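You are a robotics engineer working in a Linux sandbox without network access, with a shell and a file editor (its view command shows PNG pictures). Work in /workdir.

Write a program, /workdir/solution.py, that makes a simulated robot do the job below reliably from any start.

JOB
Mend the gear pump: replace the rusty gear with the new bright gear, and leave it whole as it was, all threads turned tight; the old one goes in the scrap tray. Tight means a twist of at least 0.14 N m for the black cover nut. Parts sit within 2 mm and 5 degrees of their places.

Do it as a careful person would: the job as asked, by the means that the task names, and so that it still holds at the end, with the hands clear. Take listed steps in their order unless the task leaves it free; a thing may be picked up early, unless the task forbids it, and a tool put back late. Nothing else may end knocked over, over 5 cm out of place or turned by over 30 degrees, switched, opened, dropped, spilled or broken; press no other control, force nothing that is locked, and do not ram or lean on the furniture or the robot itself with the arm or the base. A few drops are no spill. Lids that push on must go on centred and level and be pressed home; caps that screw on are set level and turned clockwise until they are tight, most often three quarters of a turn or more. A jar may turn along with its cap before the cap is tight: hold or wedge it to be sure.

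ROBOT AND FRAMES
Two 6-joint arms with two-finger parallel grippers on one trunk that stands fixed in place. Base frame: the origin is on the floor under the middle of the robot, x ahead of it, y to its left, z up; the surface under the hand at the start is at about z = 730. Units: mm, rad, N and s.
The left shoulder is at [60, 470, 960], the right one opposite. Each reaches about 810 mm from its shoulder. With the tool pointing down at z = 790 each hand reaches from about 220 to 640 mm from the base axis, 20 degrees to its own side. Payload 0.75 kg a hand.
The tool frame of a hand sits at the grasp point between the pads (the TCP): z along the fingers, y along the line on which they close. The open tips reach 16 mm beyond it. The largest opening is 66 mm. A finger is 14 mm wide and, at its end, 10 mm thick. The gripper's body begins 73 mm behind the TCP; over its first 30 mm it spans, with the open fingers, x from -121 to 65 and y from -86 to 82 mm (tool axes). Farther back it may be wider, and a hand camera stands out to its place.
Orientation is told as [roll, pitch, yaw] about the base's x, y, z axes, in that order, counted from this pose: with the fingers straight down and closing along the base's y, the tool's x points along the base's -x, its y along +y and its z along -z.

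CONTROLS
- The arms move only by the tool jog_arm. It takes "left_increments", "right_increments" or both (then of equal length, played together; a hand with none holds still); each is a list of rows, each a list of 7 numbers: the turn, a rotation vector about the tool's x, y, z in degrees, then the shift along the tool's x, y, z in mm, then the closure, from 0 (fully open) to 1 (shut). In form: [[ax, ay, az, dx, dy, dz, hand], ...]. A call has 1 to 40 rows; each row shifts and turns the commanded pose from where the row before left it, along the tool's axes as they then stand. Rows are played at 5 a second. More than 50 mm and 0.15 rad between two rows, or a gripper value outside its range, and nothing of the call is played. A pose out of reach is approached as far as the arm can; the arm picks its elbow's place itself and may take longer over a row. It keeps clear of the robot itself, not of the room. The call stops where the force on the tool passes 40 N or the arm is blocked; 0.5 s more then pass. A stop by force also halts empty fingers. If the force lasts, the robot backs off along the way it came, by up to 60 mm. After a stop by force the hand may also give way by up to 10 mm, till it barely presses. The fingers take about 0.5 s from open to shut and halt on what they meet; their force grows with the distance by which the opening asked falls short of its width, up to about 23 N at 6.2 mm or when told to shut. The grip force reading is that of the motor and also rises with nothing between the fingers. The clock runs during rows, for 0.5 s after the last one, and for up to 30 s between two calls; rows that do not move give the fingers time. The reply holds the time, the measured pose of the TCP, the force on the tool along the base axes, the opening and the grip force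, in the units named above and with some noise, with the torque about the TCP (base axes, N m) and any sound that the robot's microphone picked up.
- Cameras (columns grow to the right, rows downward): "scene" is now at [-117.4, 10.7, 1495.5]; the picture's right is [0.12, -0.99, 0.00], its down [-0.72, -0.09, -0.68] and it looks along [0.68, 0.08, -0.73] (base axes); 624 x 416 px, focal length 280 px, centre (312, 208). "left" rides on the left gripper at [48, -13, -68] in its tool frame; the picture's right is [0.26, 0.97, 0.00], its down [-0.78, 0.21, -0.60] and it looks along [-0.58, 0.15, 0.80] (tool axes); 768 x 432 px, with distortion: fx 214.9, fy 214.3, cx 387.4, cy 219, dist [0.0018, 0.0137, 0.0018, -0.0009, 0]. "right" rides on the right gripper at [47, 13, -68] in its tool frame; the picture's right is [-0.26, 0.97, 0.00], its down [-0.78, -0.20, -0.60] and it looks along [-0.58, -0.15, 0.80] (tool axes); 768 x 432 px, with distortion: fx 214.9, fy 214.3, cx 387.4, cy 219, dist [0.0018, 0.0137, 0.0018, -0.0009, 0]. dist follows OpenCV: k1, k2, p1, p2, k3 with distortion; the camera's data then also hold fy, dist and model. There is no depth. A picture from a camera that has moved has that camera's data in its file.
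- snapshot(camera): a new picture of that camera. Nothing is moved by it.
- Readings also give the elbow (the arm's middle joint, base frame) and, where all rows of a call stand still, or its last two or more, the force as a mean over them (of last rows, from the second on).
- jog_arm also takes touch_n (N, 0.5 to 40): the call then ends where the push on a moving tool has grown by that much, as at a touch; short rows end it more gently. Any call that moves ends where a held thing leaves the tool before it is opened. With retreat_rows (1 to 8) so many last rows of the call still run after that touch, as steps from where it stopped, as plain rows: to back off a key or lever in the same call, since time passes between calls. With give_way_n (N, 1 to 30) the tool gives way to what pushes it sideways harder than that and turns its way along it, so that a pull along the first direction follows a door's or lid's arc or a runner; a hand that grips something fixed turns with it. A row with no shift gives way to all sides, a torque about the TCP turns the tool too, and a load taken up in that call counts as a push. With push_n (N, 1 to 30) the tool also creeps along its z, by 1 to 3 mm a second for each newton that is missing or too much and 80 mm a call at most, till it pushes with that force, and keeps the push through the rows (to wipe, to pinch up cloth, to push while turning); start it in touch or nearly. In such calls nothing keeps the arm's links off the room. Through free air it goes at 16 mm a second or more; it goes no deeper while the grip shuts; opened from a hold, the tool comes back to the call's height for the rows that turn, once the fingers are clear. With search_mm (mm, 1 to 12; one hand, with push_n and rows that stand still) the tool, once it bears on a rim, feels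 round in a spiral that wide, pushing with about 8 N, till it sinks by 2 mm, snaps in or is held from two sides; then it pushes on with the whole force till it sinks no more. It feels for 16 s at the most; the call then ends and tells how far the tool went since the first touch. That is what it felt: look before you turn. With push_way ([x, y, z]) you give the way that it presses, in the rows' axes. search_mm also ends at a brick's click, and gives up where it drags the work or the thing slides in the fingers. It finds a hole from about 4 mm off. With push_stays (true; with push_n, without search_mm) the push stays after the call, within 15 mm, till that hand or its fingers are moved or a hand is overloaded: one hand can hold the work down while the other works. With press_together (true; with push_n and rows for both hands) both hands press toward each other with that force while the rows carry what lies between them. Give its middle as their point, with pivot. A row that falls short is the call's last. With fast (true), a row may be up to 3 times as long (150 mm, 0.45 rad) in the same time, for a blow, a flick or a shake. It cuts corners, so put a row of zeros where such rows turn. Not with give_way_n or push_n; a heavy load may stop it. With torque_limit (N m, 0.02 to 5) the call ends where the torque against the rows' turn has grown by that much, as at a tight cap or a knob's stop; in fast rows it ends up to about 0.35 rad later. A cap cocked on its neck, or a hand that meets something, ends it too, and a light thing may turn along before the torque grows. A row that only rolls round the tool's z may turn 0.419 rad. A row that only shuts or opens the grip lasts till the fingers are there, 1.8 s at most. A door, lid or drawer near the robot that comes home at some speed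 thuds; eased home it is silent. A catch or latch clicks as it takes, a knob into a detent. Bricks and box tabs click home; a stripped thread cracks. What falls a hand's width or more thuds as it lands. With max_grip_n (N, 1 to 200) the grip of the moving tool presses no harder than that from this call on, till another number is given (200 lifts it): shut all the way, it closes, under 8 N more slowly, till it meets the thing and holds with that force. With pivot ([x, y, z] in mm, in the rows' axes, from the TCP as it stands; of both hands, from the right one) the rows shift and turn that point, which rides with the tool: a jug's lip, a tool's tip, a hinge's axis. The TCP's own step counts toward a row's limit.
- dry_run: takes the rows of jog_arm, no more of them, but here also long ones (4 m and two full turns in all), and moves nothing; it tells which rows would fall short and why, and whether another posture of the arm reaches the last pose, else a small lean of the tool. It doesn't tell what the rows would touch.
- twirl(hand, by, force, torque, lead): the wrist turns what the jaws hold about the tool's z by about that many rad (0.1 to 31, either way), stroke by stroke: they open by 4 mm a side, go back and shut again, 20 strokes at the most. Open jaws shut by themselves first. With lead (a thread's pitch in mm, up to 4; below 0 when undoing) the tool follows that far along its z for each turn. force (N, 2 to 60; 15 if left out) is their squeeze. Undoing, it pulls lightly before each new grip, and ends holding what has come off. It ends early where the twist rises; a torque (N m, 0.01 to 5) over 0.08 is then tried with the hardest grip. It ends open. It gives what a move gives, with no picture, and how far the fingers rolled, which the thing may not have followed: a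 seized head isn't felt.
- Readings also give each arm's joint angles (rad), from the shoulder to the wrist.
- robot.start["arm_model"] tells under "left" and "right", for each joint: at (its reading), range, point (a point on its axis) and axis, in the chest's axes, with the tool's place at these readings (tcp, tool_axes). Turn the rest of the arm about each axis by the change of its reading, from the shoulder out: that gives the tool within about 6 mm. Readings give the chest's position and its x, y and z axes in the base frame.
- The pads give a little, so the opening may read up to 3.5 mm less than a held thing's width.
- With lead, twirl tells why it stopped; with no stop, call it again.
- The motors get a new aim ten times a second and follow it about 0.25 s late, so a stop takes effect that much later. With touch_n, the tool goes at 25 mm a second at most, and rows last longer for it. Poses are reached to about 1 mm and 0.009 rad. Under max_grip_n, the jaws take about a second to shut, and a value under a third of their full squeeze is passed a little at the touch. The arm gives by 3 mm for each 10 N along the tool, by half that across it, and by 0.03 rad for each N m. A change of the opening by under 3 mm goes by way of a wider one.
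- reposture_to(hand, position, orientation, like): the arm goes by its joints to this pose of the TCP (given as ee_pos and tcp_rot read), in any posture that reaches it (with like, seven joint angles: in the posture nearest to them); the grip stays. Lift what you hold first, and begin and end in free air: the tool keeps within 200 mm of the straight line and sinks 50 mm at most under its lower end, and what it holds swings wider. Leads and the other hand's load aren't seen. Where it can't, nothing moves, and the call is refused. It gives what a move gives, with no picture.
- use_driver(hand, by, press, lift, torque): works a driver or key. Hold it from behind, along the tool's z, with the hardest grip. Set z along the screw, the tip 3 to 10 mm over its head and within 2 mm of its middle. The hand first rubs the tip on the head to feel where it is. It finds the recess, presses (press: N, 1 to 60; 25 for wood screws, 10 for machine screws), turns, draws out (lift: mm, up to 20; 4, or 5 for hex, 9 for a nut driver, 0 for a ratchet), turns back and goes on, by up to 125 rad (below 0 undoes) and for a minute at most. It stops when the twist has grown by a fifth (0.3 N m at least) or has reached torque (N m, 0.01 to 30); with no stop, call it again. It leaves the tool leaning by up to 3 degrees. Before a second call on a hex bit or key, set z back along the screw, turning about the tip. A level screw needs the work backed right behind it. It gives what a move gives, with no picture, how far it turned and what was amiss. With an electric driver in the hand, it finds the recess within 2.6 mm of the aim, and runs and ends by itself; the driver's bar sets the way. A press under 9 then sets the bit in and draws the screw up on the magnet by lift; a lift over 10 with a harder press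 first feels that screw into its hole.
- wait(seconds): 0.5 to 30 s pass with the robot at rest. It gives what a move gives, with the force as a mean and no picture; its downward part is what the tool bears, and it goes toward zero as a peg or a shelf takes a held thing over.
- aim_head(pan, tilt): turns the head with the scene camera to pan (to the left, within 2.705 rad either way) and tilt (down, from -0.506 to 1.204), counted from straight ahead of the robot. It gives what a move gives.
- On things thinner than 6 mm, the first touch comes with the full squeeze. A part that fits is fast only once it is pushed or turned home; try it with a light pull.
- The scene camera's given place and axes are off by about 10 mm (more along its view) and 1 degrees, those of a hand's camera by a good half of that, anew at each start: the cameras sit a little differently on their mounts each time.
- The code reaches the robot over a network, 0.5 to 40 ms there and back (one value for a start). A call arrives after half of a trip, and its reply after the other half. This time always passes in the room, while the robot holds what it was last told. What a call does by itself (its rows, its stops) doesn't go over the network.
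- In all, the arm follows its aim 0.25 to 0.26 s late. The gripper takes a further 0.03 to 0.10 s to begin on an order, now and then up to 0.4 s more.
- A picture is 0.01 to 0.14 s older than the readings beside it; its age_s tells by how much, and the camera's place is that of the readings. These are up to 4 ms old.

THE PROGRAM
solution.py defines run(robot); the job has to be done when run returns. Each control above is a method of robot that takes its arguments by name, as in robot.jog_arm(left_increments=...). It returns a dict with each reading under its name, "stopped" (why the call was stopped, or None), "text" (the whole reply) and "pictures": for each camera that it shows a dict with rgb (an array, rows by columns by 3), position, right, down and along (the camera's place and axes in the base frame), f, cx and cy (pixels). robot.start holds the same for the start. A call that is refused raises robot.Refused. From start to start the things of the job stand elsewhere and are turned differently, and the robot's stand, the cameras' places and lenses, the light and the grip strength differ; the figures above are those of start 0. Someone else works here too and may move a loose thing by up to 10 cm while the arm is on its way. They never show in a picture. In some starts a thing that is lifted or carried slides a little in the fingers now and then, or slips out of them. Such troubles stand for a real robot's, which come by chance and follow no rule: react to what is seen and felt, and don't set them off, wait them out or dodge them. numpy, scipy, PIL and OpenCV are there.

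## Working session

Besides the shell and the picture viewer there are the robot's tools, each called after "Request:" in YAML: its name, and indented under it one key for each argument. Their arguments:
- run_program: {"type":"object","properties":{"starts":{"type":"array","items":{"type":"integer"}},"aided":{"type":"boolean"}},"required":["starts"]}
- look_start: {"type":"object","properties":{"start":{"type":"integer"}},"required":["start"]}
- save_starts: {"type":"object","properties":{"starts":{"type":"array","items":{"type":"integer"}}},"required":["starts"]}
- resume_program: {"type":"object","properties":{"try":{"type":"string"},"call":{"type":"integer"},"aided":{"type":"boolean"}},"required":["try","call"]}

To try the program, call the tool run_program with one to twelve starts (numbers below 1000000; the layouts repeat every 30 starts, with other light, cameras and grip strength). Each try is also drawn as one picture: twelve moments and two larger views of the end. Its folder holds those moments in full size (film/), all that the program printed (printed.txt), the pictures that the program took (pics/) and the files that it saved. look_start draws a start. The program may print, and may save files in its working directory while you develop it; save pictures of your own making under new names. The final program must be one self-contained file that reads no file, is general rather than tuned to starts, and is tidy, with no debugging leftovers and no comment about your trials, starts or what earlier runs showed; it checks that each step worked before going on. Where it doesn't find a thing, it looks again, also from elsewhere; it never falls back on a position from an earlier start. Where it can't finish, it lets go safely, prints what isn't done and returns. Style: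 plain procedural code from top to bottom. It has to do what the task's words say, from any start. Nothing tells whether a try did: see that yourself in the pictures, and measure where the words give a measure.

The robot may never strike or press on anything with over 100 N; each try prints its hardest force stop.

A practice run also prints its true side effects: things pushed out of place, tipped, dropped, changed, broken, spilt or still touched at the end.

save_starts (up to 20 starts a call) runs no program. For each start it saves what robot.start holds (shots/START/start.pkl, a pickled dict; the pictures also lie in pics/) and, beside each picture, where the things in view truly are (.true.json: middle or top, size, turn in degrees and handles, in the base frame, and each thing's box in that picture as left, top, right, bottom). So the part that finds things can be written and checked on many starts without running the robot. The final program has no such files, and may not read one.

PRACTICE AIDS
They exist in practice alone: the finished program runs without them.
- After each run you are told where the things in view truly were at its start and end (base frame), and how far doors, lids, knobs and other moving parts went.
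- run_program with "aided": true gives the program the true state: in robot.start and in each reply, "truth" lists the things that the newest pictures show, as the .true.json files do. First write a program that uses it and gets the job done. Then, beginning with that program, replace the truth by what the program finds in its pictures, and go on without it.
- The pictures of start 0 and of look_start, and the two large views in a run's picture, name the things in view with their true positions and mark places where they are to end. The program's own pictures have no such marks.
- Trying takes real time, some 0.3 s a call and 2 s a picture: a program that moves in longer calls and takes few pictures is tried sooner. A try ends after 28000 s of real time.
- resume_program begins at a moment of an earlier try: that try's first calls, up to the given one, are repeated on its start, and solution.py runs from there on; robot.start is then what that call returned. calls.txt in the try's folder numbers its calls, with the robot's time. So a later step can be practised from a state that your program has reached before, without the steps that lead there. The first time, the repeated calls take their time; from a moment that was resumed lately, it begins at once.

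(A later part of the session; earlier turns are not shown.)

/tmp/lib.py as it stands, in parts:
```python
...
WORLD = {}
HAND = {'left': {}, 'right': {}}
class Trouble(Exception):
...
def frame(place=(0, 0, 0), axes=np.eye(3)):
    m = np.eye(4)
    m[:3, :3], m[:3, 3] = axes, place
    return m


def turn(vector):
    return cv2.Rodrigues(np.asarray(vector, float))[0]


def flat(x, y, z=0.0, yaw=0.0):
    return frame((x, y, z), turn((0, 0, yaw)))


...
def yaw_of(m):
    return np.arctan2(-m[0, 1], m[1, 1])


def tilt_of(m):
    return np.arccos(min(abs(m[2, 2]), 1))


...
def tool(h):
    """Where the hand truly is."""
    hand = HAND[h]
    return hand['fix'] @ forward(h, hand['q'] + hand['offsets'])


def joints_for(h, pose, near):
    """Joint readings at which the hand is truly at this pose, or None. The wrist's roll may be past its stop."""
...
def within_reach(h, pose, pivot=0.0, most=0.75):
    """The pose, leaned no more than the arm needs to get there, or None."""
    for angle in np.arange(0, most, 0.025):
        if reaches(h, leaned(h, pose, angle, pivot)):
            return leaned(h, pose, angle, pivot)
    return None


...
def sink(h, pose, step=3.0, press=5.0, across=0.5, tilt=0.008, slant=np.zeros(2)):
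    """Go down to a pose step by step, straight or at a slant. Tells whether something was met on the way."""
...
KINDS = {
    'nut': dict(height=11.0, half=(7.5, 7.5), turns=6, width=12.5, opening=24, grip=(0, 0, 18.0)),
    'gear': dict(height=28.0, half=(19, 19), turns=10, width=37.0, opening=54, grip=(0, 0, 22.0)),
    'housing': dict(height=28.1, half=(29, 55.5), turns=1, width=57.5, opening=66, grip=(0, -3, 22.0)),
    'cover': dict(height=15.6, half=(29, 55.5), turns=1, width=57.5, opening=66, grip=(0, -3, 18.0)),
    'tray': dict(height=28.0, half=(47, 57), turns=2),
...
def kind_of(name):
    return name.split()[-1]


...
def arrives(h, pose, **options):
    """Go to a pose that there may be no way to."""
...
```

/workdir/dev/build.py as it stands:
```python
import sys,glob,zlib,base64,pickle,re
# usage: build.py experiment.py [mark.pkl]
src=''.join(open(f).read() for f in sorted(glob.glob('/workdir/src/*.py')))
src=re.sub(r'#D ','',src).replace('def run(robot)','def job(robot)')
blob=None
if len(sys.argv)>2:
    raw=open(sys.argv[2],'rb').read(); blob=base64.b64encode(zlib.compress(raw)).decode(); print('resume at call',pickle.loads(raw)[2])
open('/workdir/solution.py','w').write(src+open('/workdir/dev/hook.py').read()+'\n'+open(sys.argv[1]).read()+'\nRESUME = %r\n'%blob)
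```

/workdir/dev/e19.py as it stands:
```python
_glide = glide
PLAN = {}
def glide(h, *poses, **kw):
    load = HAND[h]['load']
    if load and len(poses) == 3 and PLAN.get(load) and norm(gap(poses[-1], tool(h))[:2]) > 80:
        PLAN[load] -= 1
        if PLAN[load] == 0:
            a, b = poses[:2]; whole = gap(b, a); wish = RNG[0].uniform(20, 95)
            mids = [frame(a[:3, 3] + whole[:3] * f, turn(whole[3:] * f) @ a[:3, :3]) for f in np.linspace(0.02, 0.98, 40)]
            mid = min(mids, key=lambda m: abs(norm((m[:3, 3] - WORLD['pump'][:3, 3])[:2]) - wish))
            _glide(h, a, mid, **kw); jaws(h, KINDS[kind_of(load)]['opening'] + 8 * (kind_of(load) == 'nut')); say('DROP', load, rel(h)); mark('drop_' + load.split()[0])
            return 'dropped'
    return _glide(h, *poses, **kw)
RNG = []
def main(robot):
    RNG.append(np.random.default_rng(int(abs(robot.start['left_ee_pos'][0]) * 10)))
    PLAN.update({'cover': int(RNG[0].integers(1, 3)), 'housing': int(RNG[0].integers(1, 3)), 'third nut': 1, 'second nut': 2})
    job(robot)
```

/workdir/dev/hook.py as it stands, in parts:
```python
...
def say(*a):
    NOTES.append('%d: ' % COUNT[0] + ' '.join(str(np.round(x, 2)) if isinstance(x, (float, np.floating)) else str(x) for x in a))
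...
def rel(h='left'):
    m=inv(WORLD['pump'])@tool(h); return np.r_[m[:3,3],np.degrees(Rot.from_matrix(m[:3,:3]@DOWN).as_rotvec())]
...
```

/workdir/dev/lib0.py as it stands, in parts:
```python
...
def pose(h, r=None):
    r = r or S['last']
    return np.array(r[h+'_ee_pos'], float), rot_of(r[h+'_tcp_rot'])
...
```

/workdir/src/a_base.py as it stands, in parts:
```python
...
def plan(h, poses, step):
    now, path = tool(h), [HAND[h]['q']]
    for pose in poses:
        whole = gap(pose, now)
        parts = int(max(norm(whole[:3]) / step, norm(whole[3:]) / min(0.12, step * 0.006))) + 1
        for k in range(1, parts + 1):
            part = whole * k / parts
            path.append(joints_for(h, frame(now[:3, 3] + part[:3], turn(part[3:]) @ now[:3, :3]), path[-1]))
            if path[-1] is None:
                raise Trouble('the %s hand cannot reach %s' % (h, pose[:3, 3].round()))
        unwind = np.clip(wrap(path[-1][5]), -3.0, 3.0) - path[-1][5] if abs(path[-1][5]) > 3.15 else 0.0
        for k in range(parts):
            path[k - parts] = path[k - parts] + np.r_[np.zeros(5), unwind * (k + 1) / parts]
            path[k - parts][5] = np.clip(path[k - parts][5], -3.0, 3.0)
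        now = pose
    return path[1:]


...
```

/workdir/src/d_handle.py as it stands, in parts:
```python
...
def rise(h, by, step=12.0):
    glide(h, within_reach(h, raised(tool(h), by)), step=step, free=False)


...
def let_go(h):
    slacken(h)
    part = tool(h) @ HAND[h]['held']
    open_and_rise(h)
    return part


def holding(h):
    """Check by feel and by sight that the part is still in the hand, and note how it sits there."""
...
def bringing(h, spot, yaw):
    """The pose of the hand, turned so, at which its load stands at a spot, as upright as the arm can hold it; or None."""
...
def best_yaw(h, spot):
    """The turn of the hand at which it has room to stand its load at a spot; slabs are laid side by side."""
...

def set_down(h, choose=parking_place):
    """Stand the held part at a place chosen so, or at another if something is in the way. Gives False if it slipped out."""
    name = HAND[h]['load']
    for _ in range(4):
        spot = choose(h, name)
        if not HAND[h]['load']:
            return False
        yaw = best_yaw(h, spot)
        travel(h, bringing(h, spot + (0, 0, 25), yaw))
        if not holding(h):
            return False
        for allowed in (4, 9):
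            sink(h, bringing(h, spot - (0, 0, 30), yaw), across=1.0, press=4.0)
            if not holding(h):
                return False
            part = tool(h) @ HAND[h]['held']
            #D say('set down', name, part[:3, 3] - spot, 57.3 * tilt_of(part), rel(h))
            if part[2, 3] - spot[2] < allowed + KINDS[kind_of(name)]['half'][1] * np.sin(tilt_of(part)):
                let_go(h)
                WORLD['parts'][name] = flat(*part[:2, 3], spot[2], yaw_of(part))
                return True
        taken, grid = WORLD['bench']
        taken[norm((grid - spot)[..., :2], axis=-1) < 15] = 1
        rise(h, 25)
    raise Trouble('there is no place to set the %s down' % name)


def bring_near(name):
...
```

Request:
run_program:
  starts: [200,203,205,206]
  aided: true

```text
start 200: the program ran to its end; ended at 565 s after 281 calls; force stops 0; side effects: none; picture: runs/029_start200/film.png
truly, at the start (base frame, mm): bright gear middle [439.0, -98.0, 764.0], turned -117.0 degrees; blue gear housing middle [425.0, 71.0, 792.0], turned -90.0 degrees; gold pump cover middle [425.0, 71.0, 814.0], turned -90.0 degrees; black cover nut middle [425.0, 116.0, 827.0], turned -90.0 degrees; black cover nut middle [407.0, 27.0, 827.0], turned -90.0 degrees; black cover nut middle [442.0, 27.0, 827.0], turned -90.0 degrees; scrap tray top [310.0, -70.0, 734.0], turned -128.0 degrees; scrap tray middle [310.0, -70.0, 744.0], turned -128.0 degrees; gear carton middle [439.0, -98.0, 740.0], turned -117.0 degrees; forged piston middle [315.0, -341.0, 791.0], turned -90.0 degrees; yellow nut driver middle [495.0, 230.0, 804.0], turned -90.0 degrees; gear pump leaflet middle [666.0, 37.0, 863.0], turned -94.0 degrees; red pin button middle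 [315.0, -447.0, 747.0], turned 90.0 degrees
truly, at the end (base frame, mm): bright gear middle [257.0, 56.0, 744.0], turned -112.0 degrees; blue gear housing middle [425.0, 71.0, 792.0], turned -90.0 degrees; gold pump cover middle [425.0, 71.0, 814.0], turned -90.0 degrees; black cover nut middle [425.0, 116.0, 827.0], turned -90.0 degrees; black cover nut middle [407.0, 27.0, 827.0], turned -90.0 degrees; black cover nut middle [442.0, 27.0, 827.0], turned -90.0 degrees; scrap tray top [310.0, -70.0, 734.0], turned -128.0 degrees; forged piston middle [315.0, -341.0, 791.0], turned -90.0 degrees; yellow nut driver middle [495.0, 230.0, 804.0], turned -90.0 degrees; red pin button middle [315.0, -447.0, 747.0], turned 90.0 degrees; scrap tray middle [310.0, -70.0, 744.0], turned -128.0 degrees; steel wrist pin middle [315.0, -495.0, 769.0], turned 90.0 degrees; gear carton middle [439.0, -98.0, 740.0], turned -117.0 degrees; black guide plate middle [293.0, 478.0, 764.0], turned -90.0 degrees; gear pump leaflet middle [666.0, 37.0, 863.0], turned -94.0 degrees; rocker stud middle [285.0, 538.0, 761.0], turned 90.0 degrees
t recent call last):
  File "solution.py", line 1952, in run
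    main(robot)
    ~~~~^^^^^^^
  File "solution.py", line 1988, in main
    part = let_go('left'); WORLD['parts'][name] = flat(*part[:2, 3], table_z())
  File "solution.py", line 1354, in let_go
    open_and_rise(h)
    ~~~~~~~~~~~~~^^^
  File "solution.py", line 1346, in open_and_rise
    jaws(h, KINDS[kind_of(HAND[h]['load'])]['opening'])
                  ~~~~~~~^^^^^^^^^^^^^^^^^
  File "solution.py", line 712, in kind_of
    return name.split()[-1]
           ^^^^^^^^^^
AttributeError: 'NoneType' object has no attribute 'split'

calls 281 cpu 218

start 203: the program ran to its end; ended at 1148 s after 460 calls; force stops 0; side effects: pump idler gear is still touched; picture: runs/029_start203/film.png
truly, at the start (base frame, mm): bright gear middle [426.0, -109.0, 764.0], turned -97.0 degrees; blue gear housing middle [425.0, 70.0, 792.0], turned -90.0 degrees; gold pump cover middle [425.0, 70.0, 814.0], turned -90.0 degrees; black cover nut middle [425.0, 116.0, 827.0], turned -90.0 degrees; black cover nut middle [407.0, 27.0, 827.0], turned -90.0 degrees; black cover nut middle [442.0, 27.0, 827.0], turned -90.0 degrees; scrap tray top [317.0, -141.0, 734.0], turned -66.0 degrees; yellow nut driver middle [495.0, 230.0, 804.0], turned -90.0 degrees; scrap tray middle [317.0, -141.0, 744.0], turned -66.0 degrees; gear carton middle [426.0, -109.0, 740.0], turned -97.0 degrees; forged piston middle [315.0, -341.0, 791.0], turned -90.0 degrees; black guide plate middle [293.0, 478.0, 764.0], turned -90.0 degrees; gear pump leaflet middle [710.0, 86.0, 863.0], turned -87.0 degrees; red pin button middle [315.0, -447.0, 747.0], turned 90.0 degrees; rocker stud middle [285.0, 538.0, 761.0], turned 90.0 degrees
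truly, at the end (base frame, mm): bright gear middle [330.0, -18.0, 763.0], turned -152.0 degrees; blue gear housing middle [425.0, 70.0, 792.0], turned -90.0 degrees; gold pump cover middle [425.0, 70.0, 814.0], turned -90.0 degrees; black cover nut middle [425.0, 116.0, 827.0], turned -90.0 degrees; black cover nut middle [407.0, 27.0, 827.0], turned -90.0 degrees; black cover nut middle [442.0, 27.0, 827.0], turned -90.0 degrees; scrap tray top [317.0, -141.0, 734.0], turned -66.0 degrees; scrap tray middle [317.0, -141.0, 744.0], turned -66.0 degrees; gear carton middle [426.0, -109.0, 740.0], turned -97.0 degrees; forged piston middle [315.0, -341.0, 791.0], turned -90.0 degrees; red pin button middle [315.0, -447.0, 747.0], turned 90.0 degrees; steel wrist pin middle [315.0, -495.0, 769.0], turned 90.0 degrees; yellow nut driver middle [495.0, 230.0, 804.0], turned -90.0 degrees; gear pump leaflet middle [710.0, 86.0, 863.0], turned -87.0 degrees; bushed connecting rod middle [315.0, -702.0, 742.0], turned -90.0 degrees
calls 460 cpu 574

start 205: the program ran to its end; ended at 1248 s after 535 calls; force stops 0; side effects: none; picture: runs/029_start205/film.png
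truly, at the start (base frame, mm): bright gear middle [473.0, -19.0, 764.0], turned -96.0 degrees; blue gear housing middle [475.0, 120.0, 792.0], turned -90.0 degrees; gold pump cover middle [475.0, 120.0, 814.0], turned -90.0 degrees; black cover nut middle [475.0, 166.0, 827.0], turned -90.0 degrees; black cover nut middle [457.0, 77.0, 827.0], turned -90.0 degrees; scrap tray top [298.0, 54.0, 734.0], turned -98.0 degrees; gear carton middle [473.0, -19.0, 740.0], turned -96.0 degrees; scrap tray middle [298.0, 54.0, 744.0], turned -98.0 degrees; forged piston middle [365.0, -291.0, 791.0], turned -90.0 degrees; yellow nut driver middle [545.0, 280.0, 804.0], turned -90.0 degrees; black guide plate middle [343.0, 528.0, 764.0], turned -90.0 degrees; red pin button middle [365.0, -397.0, 747.0], turned 90.0 degrees; gear pump leaflet middle [725.0, 148.0, 863.0], turned -79.0 degrees
truly, at the end (base frame, mm): bright gear middle [277.0, -64.0, 744.0], turned -124.0 degrees; blue gear housing middle [475.0, 120.0, 792.0], turned -90.0 degrees; gold pump cover middle [475.0, 120.0, 814.0], turned -90.0 degrees; black cover nut middle [475.0, 166.0, 827.0], turned -90.0 degrees; black cover nut middle [457.0, 77.0, 827.0], turned -90.0 degrees; black cover nut middle [492.0, 77.0, 827.0], turned -90.0 degrees; scrap tray top [298.0, 54.0, 734.0], turned -98.0 degrees; forged piston middle [365.0, -291.0, 791.0], turned -90.0 degrees; steel wrist pin middle [365.0, -445.0, 769.0], turned 90.0 degrees; red pin button middle [365.0, -397.0, 747.0], turned 90.0 degrees; black guide plate middle [343.0, 528.0, 764.0], turned -90.0 degrees; rocker stud middle [335.0, 588.0, 761.0], turned 90.0 degrees; rocker stud middle [335.0, 624.0, 761.0], turned 90.0 degrees;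 yellow nut driver middle [545.0, 280.0, 804.0], turned -90.0 degrees; silver spring retainer middle [335.0, 665.0, 758.0], turned 90.0 degrees; scrap tray middle [298.0, 54.0, 744.0], turned -98.0 degrees
calls 535 cpu 581

start 206: the program ran to its end; ended at 1359 s after 525 calls; force stops 0; side effects: none; picture: runs/029_start206/film.png
truly, at the start (base frame, mm): bright gear middle [452.0, -100.0, 764.0], turned -124.0 degrees; blue gear housing middle [425.0, 70.0, 792.0], turned -90.0 degrees; gold pump cover middle [425.0, 70.0, 814.0], turned -90.0 degrees; black cover nut middle [425.0, 116.0, 827.0], turned -90.0 degrees; scrap tray top [309.0, -163.0, 734.0], turned -60.0 degrees; yellow nut driver middle [495.0, 230.0, 804.0], turned -90.0 degrees; scrap tray middle [309.0, -163.0, 744.0], turned -60.0 degrees; gear carton middle [452.0, -100.0, 740.0], turned -124.0 degrees; forged piston middle [315.0, -341.0, 791.0], turned -90.0 degrees; black guide plate middle [293.0, 478.0, 764.0], turned -90.0 degrees; gear pump leaflet middle [657.0, 11.0, 863.0], turned -83.0 degrees
truly, at the end (base frame, mm): bright gear middle [279.0, -50.0, 744.0], turned 95.0 degrees; blue gear housing middle [425.0, 70.0, 792.0], turned -90.0 degrees; gold pump cover middle [425.0, 70.0, 814.0], turned -90.0 degrees; black cover nut middle [425.0, 116.0, 827.0], turned -90.0 degrees; black cover nut middle [407.0, 27.0, 827.0], turned -90.0 degrees; black cover nut middle [442.0, 27.0, 827.0], turned -90.0 degrees; scrap tray top [309.0, -163.0, 734.0], turned -60.0 degrees; forged piston middle [315.0, -341.0, 791.0], turned -90.0 degrees; black guide plate middle [293.0, 478.0, 764.0], turned -90.0 degrees; red pin button middle [315.0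, -447.0, 747.0], turned 90.0 degrees; steel wrist pin middle [315.0, -495.0, 769.0], turned 90.0 degrees; rocker stud middle [285.0, 538.0, 761.0], turned 90.0 degrees; rocker stud middle [285.0, 574.0, 761.0], turned 90.0 degrees; scrap tray middle [309.0, -163.0, 744.0], turned -60.0 degrees; yellow nut driver middle [495.0, 230.0, 804.0], turned -90.0 degrees; silver spring retainer middle [285.0, 615.0, 758.0], turned 90.0 degrees
calls 525 cpu 669
```

```bash
cd /workdir; for d in runs/029_*; do echo == $d; grep -E "RESULT|LOST|set down|no way|at grip" $d/notes.txt | cut -c1-200; done; python dev/build.py dev/e19.py
```

```text
== runs/029_start200
70: at grip new gear [ 0.79  1.12 -0.2   0.17 -0.28  0.38] [  12.77 -168.81   -3.98   -0.1     0.32   26.41]
85: set down new gear [1.24 1.39 7.16] 0.62 [-149.39  -21.65  -14.16    0.39   -0.84   49.54]
91: set down new gear [0.04 0.99 1.4 ] 0.18 [-150.16  -21.58  -20.41    0.2    -0.3    49.97]
117: at grip new gear [-0.06  0.16  0.13  0.02  0.03  0.35] [-147.89  -16.51  -27.18  -32.76  -30.59  -89.78]
134: RESULT laid ['[-133, -26, -28] y0 t90']
176: at grip new gear [ 0.43 -0.19  0.45  0.24 -0.19  0.02] [-133.87  -19.56  -23.01  -34.7   -34.66  -84.62]
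198: set down new gear [3.   0.81 3.68] 7.95 [-146.63  -19.58  -23.11  -24.79   32.2    72.86]
217: at grip new gear [ 0.8  -0.88 -0.15  0.19  0.02  0.02] [-149.07  -22.51  -25.43   -0.18   -0.08  -35.99]
222: RESULT got 0 88 calls; tilt 0.45 ['[-148, -23, -20] y-108 t180']
227: set down new gear [ 0.03 -0.93 20.87] 1.01 [-151.48  -21.75   -3.88   -0.88   -0.13  -44.72]
239: set down new gear [ 0.54 -1.05 -0.8 ] 0.53 [-150.77  -22.37  -25.48    0.02    0.81  -44.27]
262: at grip new gear [ 0.21 -0.79  0.03 -0.02 -0.31 -0.08] [-147.82  -19.42  -26.7   -40.74  -24.89 -110.71]
269: LOST new gear [-149.42   -5.5    86.57  -41.42  -16.29  -92.88] ['[-168, -15, -33] y-112 t180']
== runs/029_start203
69: at grip new gear [0.68 0.92 1.49 0.09 0.03 0.25] [  -1.87 -181.46   -5.87   -0.1     0.01   47.05]
87: set down new gear [-0.2   0.32  0.99] 0.27 [-144.06 -101.9   -24.86    0.5    -0.57   28.9 ]
113: at grip new gear [-0.26  1.15 -0.68 -0.07 -0.15  0.13] [-138.4   -96.66  -26.87  -40.12  -25.28 -109.6 ]
129: RESULT laid ['[-103, -15, -28] y-2 t90']
171: at grip new gear [-0.98  0.77 -1.94  0.01 -0.11  0.31] [-104.38  -13.91  -19.27   -2.74  -30.65  -91.59]
190: set down new gear [0.56 7.83 8.38] 31.06 [-142.46  -94.62  -20.36  -29.17   29.6    84.53]
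210: at grip new gear [-0.27 -0.83  1.84  0.16 -0.21 -0.04] [-141.68  -89.97  -26.08   -0.18    0.19  -14.07]
215: RESULT got 0 86 calls; tilt 0.69 ['[-142, -89, -19] y-86 t180']
227: set down new gear [ 1.02 -1.54  0.94] 0.26 [-142.97 -102.66  -25.67   -0.46   -0.1   -31.98]
249: at grip new gear [ 0.09 -0.33 -0.23 -0.29 -0.29  0.09] [-138.59  -99.04  -26.51  -48.7   -17.17 -132.73]
267: RESULT laid ['[-135, 166, -28] y18 t90']
307: at grip new gear [-0.16 -0.02  0.04  0.09 -0.04  0.09] [-133.3   162.25  -22.6    42.08  -29.35  103.78]
329: set down new gear [1.67 0.67 0.49] 8.13 [-140.43  -98.38  -26.49  -23.63   32.66   68.64]
349: at grip new gear [ 0.66 -0.37  1.46  0.06  0.18  0.61] [-141.   -102.68  -25.75    0.     -0.19  -37.89]
354: RESULT got 1 87 calls; tilt 0.56 ['[-141, -102, -20] y-74 t180']
364: set down new gear [ 0.72 -0.2  15.81] 0.8 [-142.54 -101.95   -9.5    -0.02   -0.81  -31.69]
372: set down new gear [ 0.04  0.25 -0.39] 0.68 [-142.75 -101.82  -25.77    0.21    0.46  -31.7 ]
394: at grip new gear [ 0.49  0.61  0.02  0.41 -0.19  0.32] [-139.65  -98.27  -27.32  -48.8   -18.17 -132.45]
412: RESULT laid ['[-96, -91, -28] y-152 t90']
455: at grip new gear [-0.34  0.48 -0.58 -0.04 -0.17 -0.21] [-98.04 -86.13 -21.98 -23.   -39.85 -56.55]
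460: RESULT failed the left hand cannot reach [282. -25. 876.] ['[-95, -88, -14] y-152 t90']
== runs/029_start205
67: at grip new gear [-0.07 -0.33 -0.13 -0.05  0.25  0.07] [  -3.25 -140.92   -5.61    4.9    -5.83   83.95]
86: set down new gear [-0.49  0.38  0.93] 0.36 [-199.46 -178.72  -24.29    8.63   -3.03  149.79]
111: at grip new gear [0.08 0.12 0.81 0.13 0.21 0.1 ] [-197.33 -168.59  -29.54  -35.11  -29.26  -96.45]
130: RESULT laid ['[-107, 41, -28] y-85 t90']
170: at grip new gear [ 0.54  0.35  0.65 -0.03 -0.05  0.03] [-112.96   41.45  -22.22    1.68  -32.63    5.61]
191: set down new gear [4.46 4.86 5.84] 19.39 [-196.57 -172.68  -22.2   -17.17   35.03   50.92]
210: at grip new gear [-0.26  1.24 -0.01  0.47  0.11  0.08] [-199.91 -176.93  -26.31   -0.44   -0.19  -17.78]
215: RESULT got 0 85 calls; tilt 0.21 ['[-201, -180, -17] y-53 t0']
225: set down new gear [ 0.27  0.23 18.27] 0.41 [-200.29 -178.01   -4.22   -0.19   -0.16  -16.16]
234: set down new gear [-1.02 -0.81 -1.49] 0.5 [-200.49 -178.94  -25.     -0.44    0.26  -16.14]
257: at grip new gear [ 0.57  0.94 -0.67  0.14  0.08  0.24] [-200.65 -174.96  -27.64  -43.04  -23.11 -117.94]
275: RESULT laid ['[-99, 41, -28] y-47 t90']
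315: at grip new gear [-1.1  -0.03 -0.75  0.21  0.18 -0.07] [-103.16   37.91  -20.82   12.83  -31.01   44.68]
335: set down new gear [5.86 3.23 4.68] 19.5 [-194.58 -174.13  -21.19  -17.4    34.85   50.65]
355: at grip new gear [ 1.08 -1.    0.92 -0.01  0.04 -0.18] [-198.78 -178.63  -26.78    0.01   -0.04    2.75]
360: RESULT got 1 85 calls; tilt 0.64 ['[-198, -179, -19] y-69 t0']
372: set down new gear [ 0.34 -0.61 -1.48] 0.41 [-201.9  -178.06  -25.44   -0.59   -0.27  -16.23]
397: at grip new gear [ 1.48 -1.93  3.18 -0.31  0.01  0.24] [-199.33 -171.88  -31.97  -42.94  -22.51 -118.2 ]
417: RESULT laid ['[-134, 153, -28] y-149 t90']
465: at grip new gear [-0.83 -0.19 -0.35 -0.28 -0.98  0.36] [-137.92  159.25  -22.21  -23.14  -39.01  -56.29]
492: set down new gear [3.64 1.43 1.87] 11.93 [-195.14 -173.05  -25.51  -18.15   34.44   50.16]
512: at grip new gear [ 0.78 -3.17  2.25 -0.36 -0.32  0.07] [-200.65 -176.07  -28.41    0.38    0.31    6.73]
517: RESULT got 2 100 calls; tilt 0.38 ['[-200, -174, -18] y-101 t0']
530: set down new gear [ 1.52 -1.02 -1.21] 0.24 [-201.33 -178.48  -29.45    0.9     0.48  -16.04]
== runs/029_start206
68: at grip new gear [ 1.4   0.87  0.06  0.17 -0.26 -0.05] [  25.59 -171.65   -4.6     0.2     0.33  128.19]
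85: set down new gear [-1.02  0.94  0.32] 0.53 [-146.27 -116.99  -19.95   -0.07   -0.7    44.47]
112: at grip new gear [-0.03  0.26  0.17  0.04  0.39 -0.04] [-144.39 -114.01  -27.73  -34.27  -29.74  -94.79]
129: RESULT laid ['[-83, 189, -28] y-173 t90']
171: at grip new gear [-1.44  1.42 -0.56 -0.23  0.52 -0.26] [-82.04 191.61 -22.   -30.28 -36.85 -76.12]
178: LOST new gear [-143.21 -109.75    1.94  -22.26   32.12   68.22] ['[-134, -87, -33] y1 t180']
198: at grip new gear [ 1.86 -1.22  0.86 -0.31  0.25 -0.08] [-135.27  -85.76  -26.57    0.42   -0.03  -70.82]
203: RESULT got 0 74 calls; tilt 1.41 ['[-136, -87, -17] y1 t180']
217: set down new gear [ 0.15 -1.73 -0.11] 0.75 [-146.15 -118.37  -25.71    0.2     0.77  -49.39]
241: at grip new gear [ 0.3   0.18  0.75 -0.04 -0.3   0.2 ] [-142.32 -116.05  -28.33  -42.5   -23.4  -115.58]
257: RESULT laid ['[-99, -113, -28] y-52 t90']
257: no way he %s hand cannot reach %s' % (h, pose[:3, 3].round()))
257: no way he %s hand cannot reach %s' % (h, pose[:3, 3].round()))
257: no way he %s hand cannot reach %s' % (h, pose[:3, 3].round()))
289: at grip new gear [-0.46  0.03  0.55  0.26  0.06 -0.11] [ -98.11 -110.59  -21.39  -25.99   -9.69 -138.33]
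308: set down new gear [-0.03 10.97  8.77] 30.92 [-144.78 -107.09  -16.13  -28.69   29.43   85.12]
327: at grip new gear [ 0.23 -0.47 -0.56 -0.27  0.03 -0.16] [-145.77 -102.59  -24.27    0.27    0.06  -35.96]
332: RESULT got 1 75 calls; tilt 0.57 ['[-146, -103, -15] y144 t0']
346: set down new gear [ 0.26 -1.23 -0.84] 1.05 [-146.05 -118.28  -23.24   -0.22   -1.    -49.52]
370: at grip new gear [ 0.74 -0.97  1.17 -0.4  -0.11  0.06] [-143.12 -116.26  -28.33  -42.19  -23.05 -115.96]
388: RESULT laid ['[-144, 189, -28] y-165 t90']
428: at grip new gear [ 0.34 -0.29 -0.78 -0.11  0.13  0.09] [-141.52  182.67  -21.78   39.97  -31.18   98.67]
435: LOST new gear [-140.75  148.89   97.02   32.88  -23.66   96.7 ] ['[-141, 206, -28] y-171 t90']
477: at grip new gear [ 0.83  0.45 -0.17  0.03 -0.1   0.32] [-141.65  199.69  -22.39   38.09  -32.25   93.72]
484: LOST new gear [-142.07 -109.56    3.16  -22.58   31.6    68.23] ['[-123, -83, -33] y132 t0']
503: at grip new gear [-0.28  1.09 -0.34  0.45  0.61 -0.01] [-123.36  -84.71  -24.18   -0.38   -0.66  -12.18]
508: RESULT got 2 120 calls; tilt 0.6 ['[-123, -84, -17] y132 t0']
520: set down new gear [ 0.11 -1.6  -0.77] 0.78 [-145.48 -119.09  -23.71   -0.9    -1.34  -49.47]
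```

```bash
cd /workdir; cat > /tmp/p.py <<'EOF'
import sys; sys.path.insert(0,'/workdir/dev'); from ed import *
sub('a_base',"""            part = whole * k / parts
            path.append(joints_for(h, frame(now[:3, 3] + part[:3], turn(part[3:]) @ now[:3, :3]), path[-1]))
            if path[-1] is None:
                raise Trouble('the %s hand cannot reach %s' % (h, pose[:3, 3].round()))
""","""            between = frame(now[:3, 3] + whole[:3] * k / parts, turn(whole[3:] * k / parts) @ now[:3, :3])
            q = joints_for(h, between, path[-1])
            if q is None and k < parts and within_reach(h, between) is not None:
                q = joints_for(h, within_reach(h, between), path[-1])
            if q is None:
                raise Trouble('the %s hand cannot reach %s' % (h, pose[:3, 3].round()))
            path.append(q)
""")
fun('d_handle','set_down','''
def set_down(h, choose=parking_place):
    """Stand the held part at a place chosen so, or at another if something is in the way. Gives False if it slipped out."""
    name = HAND[h]['load']
    for _ in range(4):
        spot = choose(h, name)
        yaw = best_yaw(h, spot)
        there = arrives(h, bringing(h, spot + (0, 0, 25), yaw))
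        if not holding(h):
            return False
        for allowed in (4, 9) if there else ():
            sink(h, bringing(h, spot - (0, 0, 30), yaw), across=1.0, press=4.0)
            if not holding(h):
                return False
            part = tool(h) @ HAND[h]['held']
            #D say('set down', name, part[:3, 3] - spot, 57.3 * tilt_of(part), rel(h))
            if part[2, 3] - spot[2] < allowed + KINDS[kind_of(name)]['half'][1] * np.sin(tilt_of(part)):
                let_go(h)
                WORLD['parts'][name] = flat(*part[:2, 3], spot[2], yaw_of(part))
                return True
        taken, grid = WORLD['bench']
        taken[norm((grid - spot)[..., :2], axis=-1) < 15] = 1
        rise(h, 25)
        if not holding(h):
            return False
    raise Trouble('there is no place to set the %s down' % name)
''')
EOF
python /tmp/p.py; python dev/build.py dev/e19.py; grep -n "choose\|set_down(" src/*.py
```

```text
src/d_handle.py:265:def set_down(h, choose=parking_place):
src/d_handle.py:269:        spot = choose(h, name)
src/d_handle.py:299:            set_down(h)
src/d_handle.py:322:        if set_down('left'):
src/e_job.py:288:                set_down(other)
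src/e_job.py:299:            if set_down(h, tray_place) and look_round(h, name, VIEWS) and in_tray(name):
src/e_job.py:312:            set_down(h)
```

Request:
run_program:
  starts: [207,208,209,211,212,213]
  aided: true

```text
start 207: the program ran to its end; ended at 1244 s after 653 calls; force stops 0; side effects: none; picture: runs/030_start207/film.png
truly, at the start (base frame, mm): bright gear middle [485.0, -79.0, 764.0], turned -87.0 degrees; blue gear housing middle [425.0, 71.0, 792.0], turned -90.0 degrees; gold pump cover middle [425.0, 71.0, 814.0], turned -90.0 degrees; black cover nut middle [425.0, 116.0, 827.0], turned -90.0 degrees; black cover nut middle [407.0, 27.0, 827.0], turned -90.0 degrees; black cover nut middle [442.0, 27.0, 827.0], turned -90.0 degrees; scrap tray top [330.0, -89.0, 734.0], turned -23.0 degrees; yellow nut driver middle [495.0, 230.0, 804.0], turned -90.0 degrees; scrap tray middle [330.0, -89.0, 744.0], turned -23.0 degrees; gear carton middle [485.0, -79.0, 740.0], turned -87.0 degrees; forged piston middle [315.0, -341.0, 791.0], turned -90.0 degrees; gear pump leaflet middle [631.0, -18.0, 863.0], turned -88.0 degrees; black guide plate middle [293.0, 478.0, 764.0], turned -90.0 degrees; red pin button middle [315.0, -447.0, 747.0], turned 90.0 degrees; rocker stud middle [285.0, 538.0, 761.0], turned 90.0 degrees; steel wrist pin middle [315.0, -495.0, 769.0], turned 90.0 degrees
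truly, at the end (base frame, mm): bright gear middle [425.0, 86.0, 792.0], turned -90.0 degrees; bright gear middle [425.0, 54.0, 792.0], turned 108.0 degrees; blue gear housing middle [228.0, 103.0, 759.0], turned -112.0 degrees; gold pump cover middle [313.0, 320.0, 737.0], turned 0.0 degrees; black cover nut middle [341.0, 155.0, 735.0], turned -150.0 degrees; rusty gear middle [330.0, -84.0, 748.0], turned -62.0 degrees; scrap tray top [330.0, -89.0, 734.0], turned -23.0 degrees; forged piston middle [315.0, -341.0, 791.0], turned -90.0 degrees; black guide plate middle [293.0, 478.0, 764.0], turned -90.0 degrees; red pin button middle [315.0, -447.0, 747.0], turned 90.0 degrees; steel wrist pin middle [315.0, -495.0, 769.0], turned 90.0 degrees; rocker stud middle [285.0, 538.0, 761.0], turned 90.0 degrees; rocker stud middle [285.0, 574.0, 761.0], turned 90.0 degrees; yellow nut driver middle [495.0, 230.0, 804.0], turned -90.0 degrees; silver spring retainer middle [285.0, 615.0, 758.0], turned 90.0 degrees; scrap tray middle [330.0, -89.0, 744.0], turned -23.0 degrees
Stopped: the housing is not to be seen.
Not done: fit the housing, fit the cover, tighten the first nut, tighten the second nut, tighten the third nut.
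calls 653 cpu 331

start 208: the program ran to its end; ended at 950 s after 523 calls; force stops 0; side effects: none; picture: runs/030_start208/film.png
truly, at the start (base frame, mm): bright gear middle [454.0, -113.0, 764.0], turned -71.0 degrees; blue gear housing middle [425.0, 70.0, 792.0], turned -90.0 degrees; gold pump cover middle [425.0, 70.0, 814.0], turned -90.0 degrees; black cover nut middle [425.0, 116.0, 827.0], turned -90.0 degrees; black cover nut middle [407.0, 27.0, 827.0], turned -90.0 degrees; black cover nut middle [442.0, 27.0, 827.0], turned -90.0 degrees; scrap tray top [301.0, -125.0, 734.0], turned -90.0 degrees; scrap tray middle [301.0, -125.0, 744.0], turned -90.0 degrees; gear carton middle [454.0, -113.0, 740.0], turned -71.0 degrees; forged piston middle [315.0, -341.0, 791.0], turned -90.0 degrees; yellow nut driver middle [495.0, 230.0, 804.0], turned -90.0 degrees; gear pump leaflet middle [682.0, 72.0, 863.0], turned -80.0 degrees; red pin button middle [315.0, -447.0, 747.0], turned 90.0 degrees
truly, at the end (base frame, mm): bright gear middle [258.0, -26.0, 744.0], turned 174.0 degrees; blue gear housing middle [425.0, 70.0, 792.0], turned -90.0 degrees; gold pump cover middle [425.0, 70.0, 814.0], turned -90.0 degrees; scrap tray top [301.0, -125.0, 734.0], turned -90.0 degrees; forged piston middle [315.0, -341.0, 791.0], turned -90.0 degrees; black guide plate middle [293.0, 478.0, 764.0], turned -90.0 degrees; red pin button middle [315.0, -447.0, 747.0], turned 90.0 degrees; steel wrist pin middle [315.0, -495.0, 769.0], turned 90.0 degrees; rocker stud middle [285.0, 538.0, 761.0], turned 90.0 degrees; rocker stud middle [285.0, 574.0, 761.0], turned 90.0 degrees; yellow nut driver middle [495.0, 230.0, 804.0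], turned -90.0 degrees; silver spring retainer middle [285.0, 615.0, 758.0], turned 90.0 degrees; scrap tray middle [301.0, -125.0, 744.0], turned -90.0 degrees; gear carton middle [454.0, -113.0, 740.0], turned -71.0 degrees; bushed connecting rod middle [315.0, -702.0, 742.0], turned -90.0 degrees
truly, parts that move: light switch rocker turns from -7 (shut) to 7 (open) degrees: 7 at the start, 7 to 7 on the way, 7 at the end
Stopped: the third nut could not be picked up.
Not done: open the pump, put the rusty gear in the tray, fit the new gear, fit the housing, fit the cover, tighten the first nut, tighten the second nut, tighten the third nut.
calls 523 cpu 98

start 209: the program ran to its end; ended at 645 s after 394 calls; force stops 1, the hardest at 46 N; side effects: none; picture: runs/030_start209/film.png
truly, at the start (base frame, mm): bright gear middle [434.0, -94.0, 764.0], turned -75.0 degrees; blue gear housing middle [425.0, 121.0, 792.0], turned -90.0 degrees; gold pump cover middle [425.0, 121.0, 814.0], turned -90.0 degrees; black cover nut middle [425.0, 166.0, 827.0], turned -90.0 degrees; black cover nut middle [407.0, 77.0, 827.0], turned -90.0 degrees; black cover nut middle [442.0, 77.0, 827.0], turned -90.0 degrees; scrap tray top [273.0, -38.0, 734.0], turned -90.0 degrees; scrap tray middle [273.0, -38.0, 744.0], turned -90.0 degrees; gear carton middle [434.0, -94.0, 740.0], turned -75.0 degrees; yellow nut driver middle [495.0, 280.0, 804.0], turned -90.0 degrees; forged piston middle [315.0, -291.0, 791.0], turned -90.0 degrees; gear pump leaflet middle [675.0, 59.0, 863.0], turned -74.0 degrees; black guide plate middle [293.0, 528.0, 764.0], turned -90.0 degrees; rocker stud middle [285.0, 588.0, 761.0], turned 90.0 degrees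; red pin button middle [315.0, -397.0, 747.0], turned 90.0 degrees; rocker stud middle [285.0, 624.0, 761.0], turned 90.0 degrees
truly, at the end (base frame, mm): bright gear middle [282.0, 85.0, 744.0], turned 30.0 degrees; blue gear housing middle [426.0, 121.0, 792.0], turned -90.0 degrees; gold pump cover middle [426.0, 121.0, 814.0], turned -90.0 degrees; black cover nut middle [302.0, 206.0, 735.0], turned 30.0 degrees; black cover nut middle [340.0, 206.0, 735.0], turned 30.0 degrees; black cover nut middle [356.0, 137.0, 735.0], turned 88.0 degrees; scrap tray top [273.0, -38.0, 734.0], turned -90.0 degrees; forged piston middle [315.0, -291.0, 791.0], turned -90.0 degrees; steel wrist pin middle [315.0, -445.0, 769.0], turned 90.0 degrees; red pin button middle [315.0, -397.0, 747.0], turned 90.0 degrees; black guide plate middle [293.0, 528.0, 764.0], turned -90.0 degrees; yellow nut driver middle [495.0, 280.0, 804.0], turned -90.0 degrees; rocker stud middle [285.0, 588.0, 761.0], turned 90.0 degrees; rocker stud middle [285.0, 624.0, 761.0], turned 90.0 degrees; silver spring retainer middle [285.0, 665.0, 758.0], turned 90.0 degrees; gear carton middle [434.0, -94.0, 740.0], turned -75.0 degrees
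Stopped: the third nut could not be picked up.
Not done: open the pump, put the rusty gear in the tray, fit the new gear, fit the housing, fit the cover, tighten the first nut, tighten the second nut, tighten the third nut.
calls 394 cpu 83

start 211: the program ran to its end; ended at 1299 s after 825 calls; force stops 0; side effects: none; picture: runs/030_start211/film.png
truly, at the start (base frame, mm): bright gear middle [407.0, -144.0, 764.0], turned -78.0 degrees; blue gear housing middle [425.0, 70.0, 792.0], turned -90.0 degrees; gold pump cover middle [425.0, 70.0, 814.0], turned -90.0 degrees; black cover nut middle [425.0, 116.0, 827.0], turned -90.0 degrees; black cover nut middle [407.0, 27.0, 827.0], turned -90.0 degrees; black cover nut middle [442.0, 27.0, 827.0], turned -90.0 degrees; scrap tray top [328.0, 8.0, 734.0], turned 90.0 degrees; gear carton middle [407.0, -144.0, 740.0], turned -78.0 degrees; scrap tray middle [328.0, 8.0, 744.0], turned 90.0 degrees; yellow nut driver middle [495.0, 230.0, 804.0], turned -90.0 degrees; forged piston middle [315.0, -341.0, 791.0], turned -90.0 degrees; black guide plate middle [293.0, 478.0, 764.0], turned -90.0 degrees; gear pump leaflet middle [695.0, 54.0, 863.0], turned -83.0 degrees; rocker stud middle [285.0, 538.0, 761.0], turned 90.0 degrees; red pin button middle [315.0, -447.0, 747.0], turned 90.0 degrees; rocker stud middle [285.0, 574.0, 761.0], turned 90.0 degrees
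truly, at the end (base frame, mm): bright gear middle [425.0, 86.0, 792.0], turned -90.0 degrees; bright gear middle [237.0, 146.0, 744.0], turned 18.0 degrees; blue gear housing middle [311.0, 232.0, 744.0], turned -1.0 degrees; gold pump cover middle [312.0, 323.0, 737.0], turned 0.0 degrees; black cover nut middle [310.0, 162.0, 736.0], turned 59.0 degrees; black cover nut middle [354.0, 153.0, 735.0], turned 29.0 degrees; black cover nut middle [314.0, 122.0, 735.0], turned 150.0 degrees; rusty gear middle [328.0, 6.0, 748.0], turned 10.0 degrees; scrap tray top [328.0, 8.0, 734.0], turned 90.0 degrees; forged piston middle [315.0, -341.0, 791.0], turned -90.0 degrees; black guide plate middle [293.0, 478.0, 764.0], turned -90.0 degrees; red pin button middle [315.0, -447.0, 747.0], turned 90.0 degrees; steel wrist pin middle [315.0, -495.0, 769.0], turned 90.0 degrees; rocker stud middle [285.0, 538.0, 761.0], turned 90.0 degrees; rocker stud middle [285.0, 574.0, 761.0], turned 90.0 degrees; yellow nut driver middle [495.0, 230.0, 804.0], turned -90.0 degrees
Stopped: the new gear could not be picked up.
Not done: fit the new gear, fit the housing, fit the cover, tighten the first nut, tighten the second nut, tighten the third nut.
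calls 825 cpu 258

start 212: the program ran to its end; ended at 834 s after 466 calls; force stops 0; side effects: none; picture: runs/030_start212/film.png
truly, at the start (base frame, mm): bright gear middle [444.0, -81.0, 764.0], turned -92.0 degrees; blue gear housing middle [425.0, 70.0, 792.0], turned -90.0 degrees; gold pump cover middle [425.0, 70.0, 814.0], turned -90.0 degrees; black cover nut middle [425.0, 116.0, 827.0], turned -90.0 degrees; black cover nut middle [407.0, 27.0, 827.0], turned -90.0 degrees; black cover nut middle [442.0, 27.0, 827.0], turned -90.0 degrees; scrap tray top [309.0, -153.0, 734.0], turned -101.0 degrees; scrap tray middle [309.0, -153.0, 744.0], turned -101.0 degrees; gear carton middle [444.0, -81.0, 740.0], turned -92.0 degrees; yellow nut driver middle [495.0, 230.0, 804.0], turned -90.0 degrees; forged piston middle [315.0, -341.0, 791.0], turned -90.0 degrees; gear pump leaflet middle [660.0, -3.0, 863.0], turned -87.0 degrees; black guide plate middle [293.0, 478.0, 764.0], turned -90.0 degrees; red pin button middle [315.0, -447.0, 747.0], turned 90.0 degrees; rocker stud middle [285.0, 538.0, 761.0], turned 90.0 degrees
truly, at the end (base frame, mm): bright gear middle [230.0, -46.0, 744.0], turned -98.0 degrees; blue gear housing middle [425.0, 70.0, 792.0], turned -90.0 degrees; gold pump cover middle [425.0, 70.0, 814.0], turned -90.0 degrees; black cover nut middle [385.0, 291.0, 736.0], turned 100.0 degrees; scrap tray top [309.0, -153.0, 734.0], turned -101.0 degrees; forged piston middle [315.0, -341.0, 791.0], turned -90.0 degrees; black guide plate middle [293.0, 478.0, 764.0], turned -90.0 degrees; red pin button middle [315.0, -447.0, 747.0], turned 90.0 degrees; steel wrist pin middle [315.0, -495.0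, 769.0], turned 90.0 degrees; rocker stud middle [285.0, 538.0, 761.0], turned 90.0 degrees; rocker stud middle [285.0, 574.0, 761.0], turned 90.0 degrees; scrap tray middle [309.0, -153.0, 744.0], turned -101.0 degrees; silver spring retainer middle [285.0, 615.0, 758.0], turned 90.0 degrees; yellow nut driver middle [495.0, 230.0, 804.0], turned -90.0 degrees; black valve spring middle [285.0, 707.0, 771.0], turned 90.0 degrees; gear carton middle [444.0, -81.0, 740.0], turned -92.0 degrees
Stopped: the third nut could not be picked up.
Not done: open the pump, put the rusty gear in the tray, fit the new gear, fit the housing, fit the cover, tighten the first nut, tighten the second nut, tighten the third nut.
calls 466 cpu 80

start 213: the program ran to its end; ended at 598 s after 357 calls; force stops 0; side effects: none; picture: runs/030_start213/film.png
truly, at the start (base frame, mm): bright gear middle [553.0, 39.0, 764.0], turned -68.0 degrees; blue gear housing middle [475.0, 170.0, 792.0], turned -90.0 degrees; gold pump cover middle [475.0, 170.0, 814.0], turned -90.0 degrees; black cover nut middle [475.0, 216.0, 827.0], turned -90.0 degrees; black cover nut middle [457.0, 127.0, 827.0], turned -90.0 degrees; black cover nut middle [492.0, 127.0, 827.0], turned -90.0 degrees; scrap tray top [410.0, -31.0, 734.0], turned 121.0 degrees; yellow nut driver middle [545.0, 330.0, 804.0], turned -90.0 degrees; forged piston middle [365.0, -241.0, 791.0], turned -90.0 degrees; scrap tray middle [410.0, -31.0, 744.0], turned 121.0 degrees; black guide plate middle [343.0, 578.0, 764.0], turned -90.0 degrees; gear pump leaflet middle [730.0, 173.0, 863.0], turned -92.0 degrees; gear carton middle [553.0, 39.0, 740.0], turned -68.0 degrees; rocker stud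 middle [335.0, 638.0, 761.0], turned 90.0 degrees; red pin button middle [365.0, -347.0, 747.0], turned 90.0 degrees
truly, at the end (base frame, mm): bright gear middle [282.0, -51.0, 744.0], turned -137.0 degrees; blue gear housing middle [475.0, 170.0, 792.0], turned -90.0 degrees; gold pump cover middle [475.0, 171.0, 814.0], turned -90.0 degrees; black cover nut middle [347.0, 257.0, 735.0], turned 30.0 degrees; black cover nut middle [386.0, 254.0, 735.0], turned 30.0 degrees; black cover nut middle [400.0, 192.0, 735.0], turned 89.0 degrees; scrap tray top [410.0, -31.0, 734.0], turned 121.0 degrees; steel wrist pin middle [365.0, -395.0, 769.0], turned 90.0 degrees; forged piston middle [365.0, -241.0, 791.0], turned -90.0 degrees; red pin button middle [365.0, -347.0, 747.0], turned 90.0 degrees; black guide plate middle [343.0, 578.0, 764.0], turned -90.0 degrees; yellow nut driver middle [545.0, 330.0, 804.0], turned -90.0 degrees; bushed connecting rod middle [365.0, -602.0, 742.0], turned -90.0 degrees; scrap tray middle [410.0, -31.0, 744.0], turned 121.0 degrees
Stopped: the third nut could not be picked up.
Not done: open the pump, put the rusty gear in the tray, fit the new gear, fit the housing, fit the cover, tighten the first nut, tighten the second nut, tighten the third nut.
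calls 357 cpu 71
```

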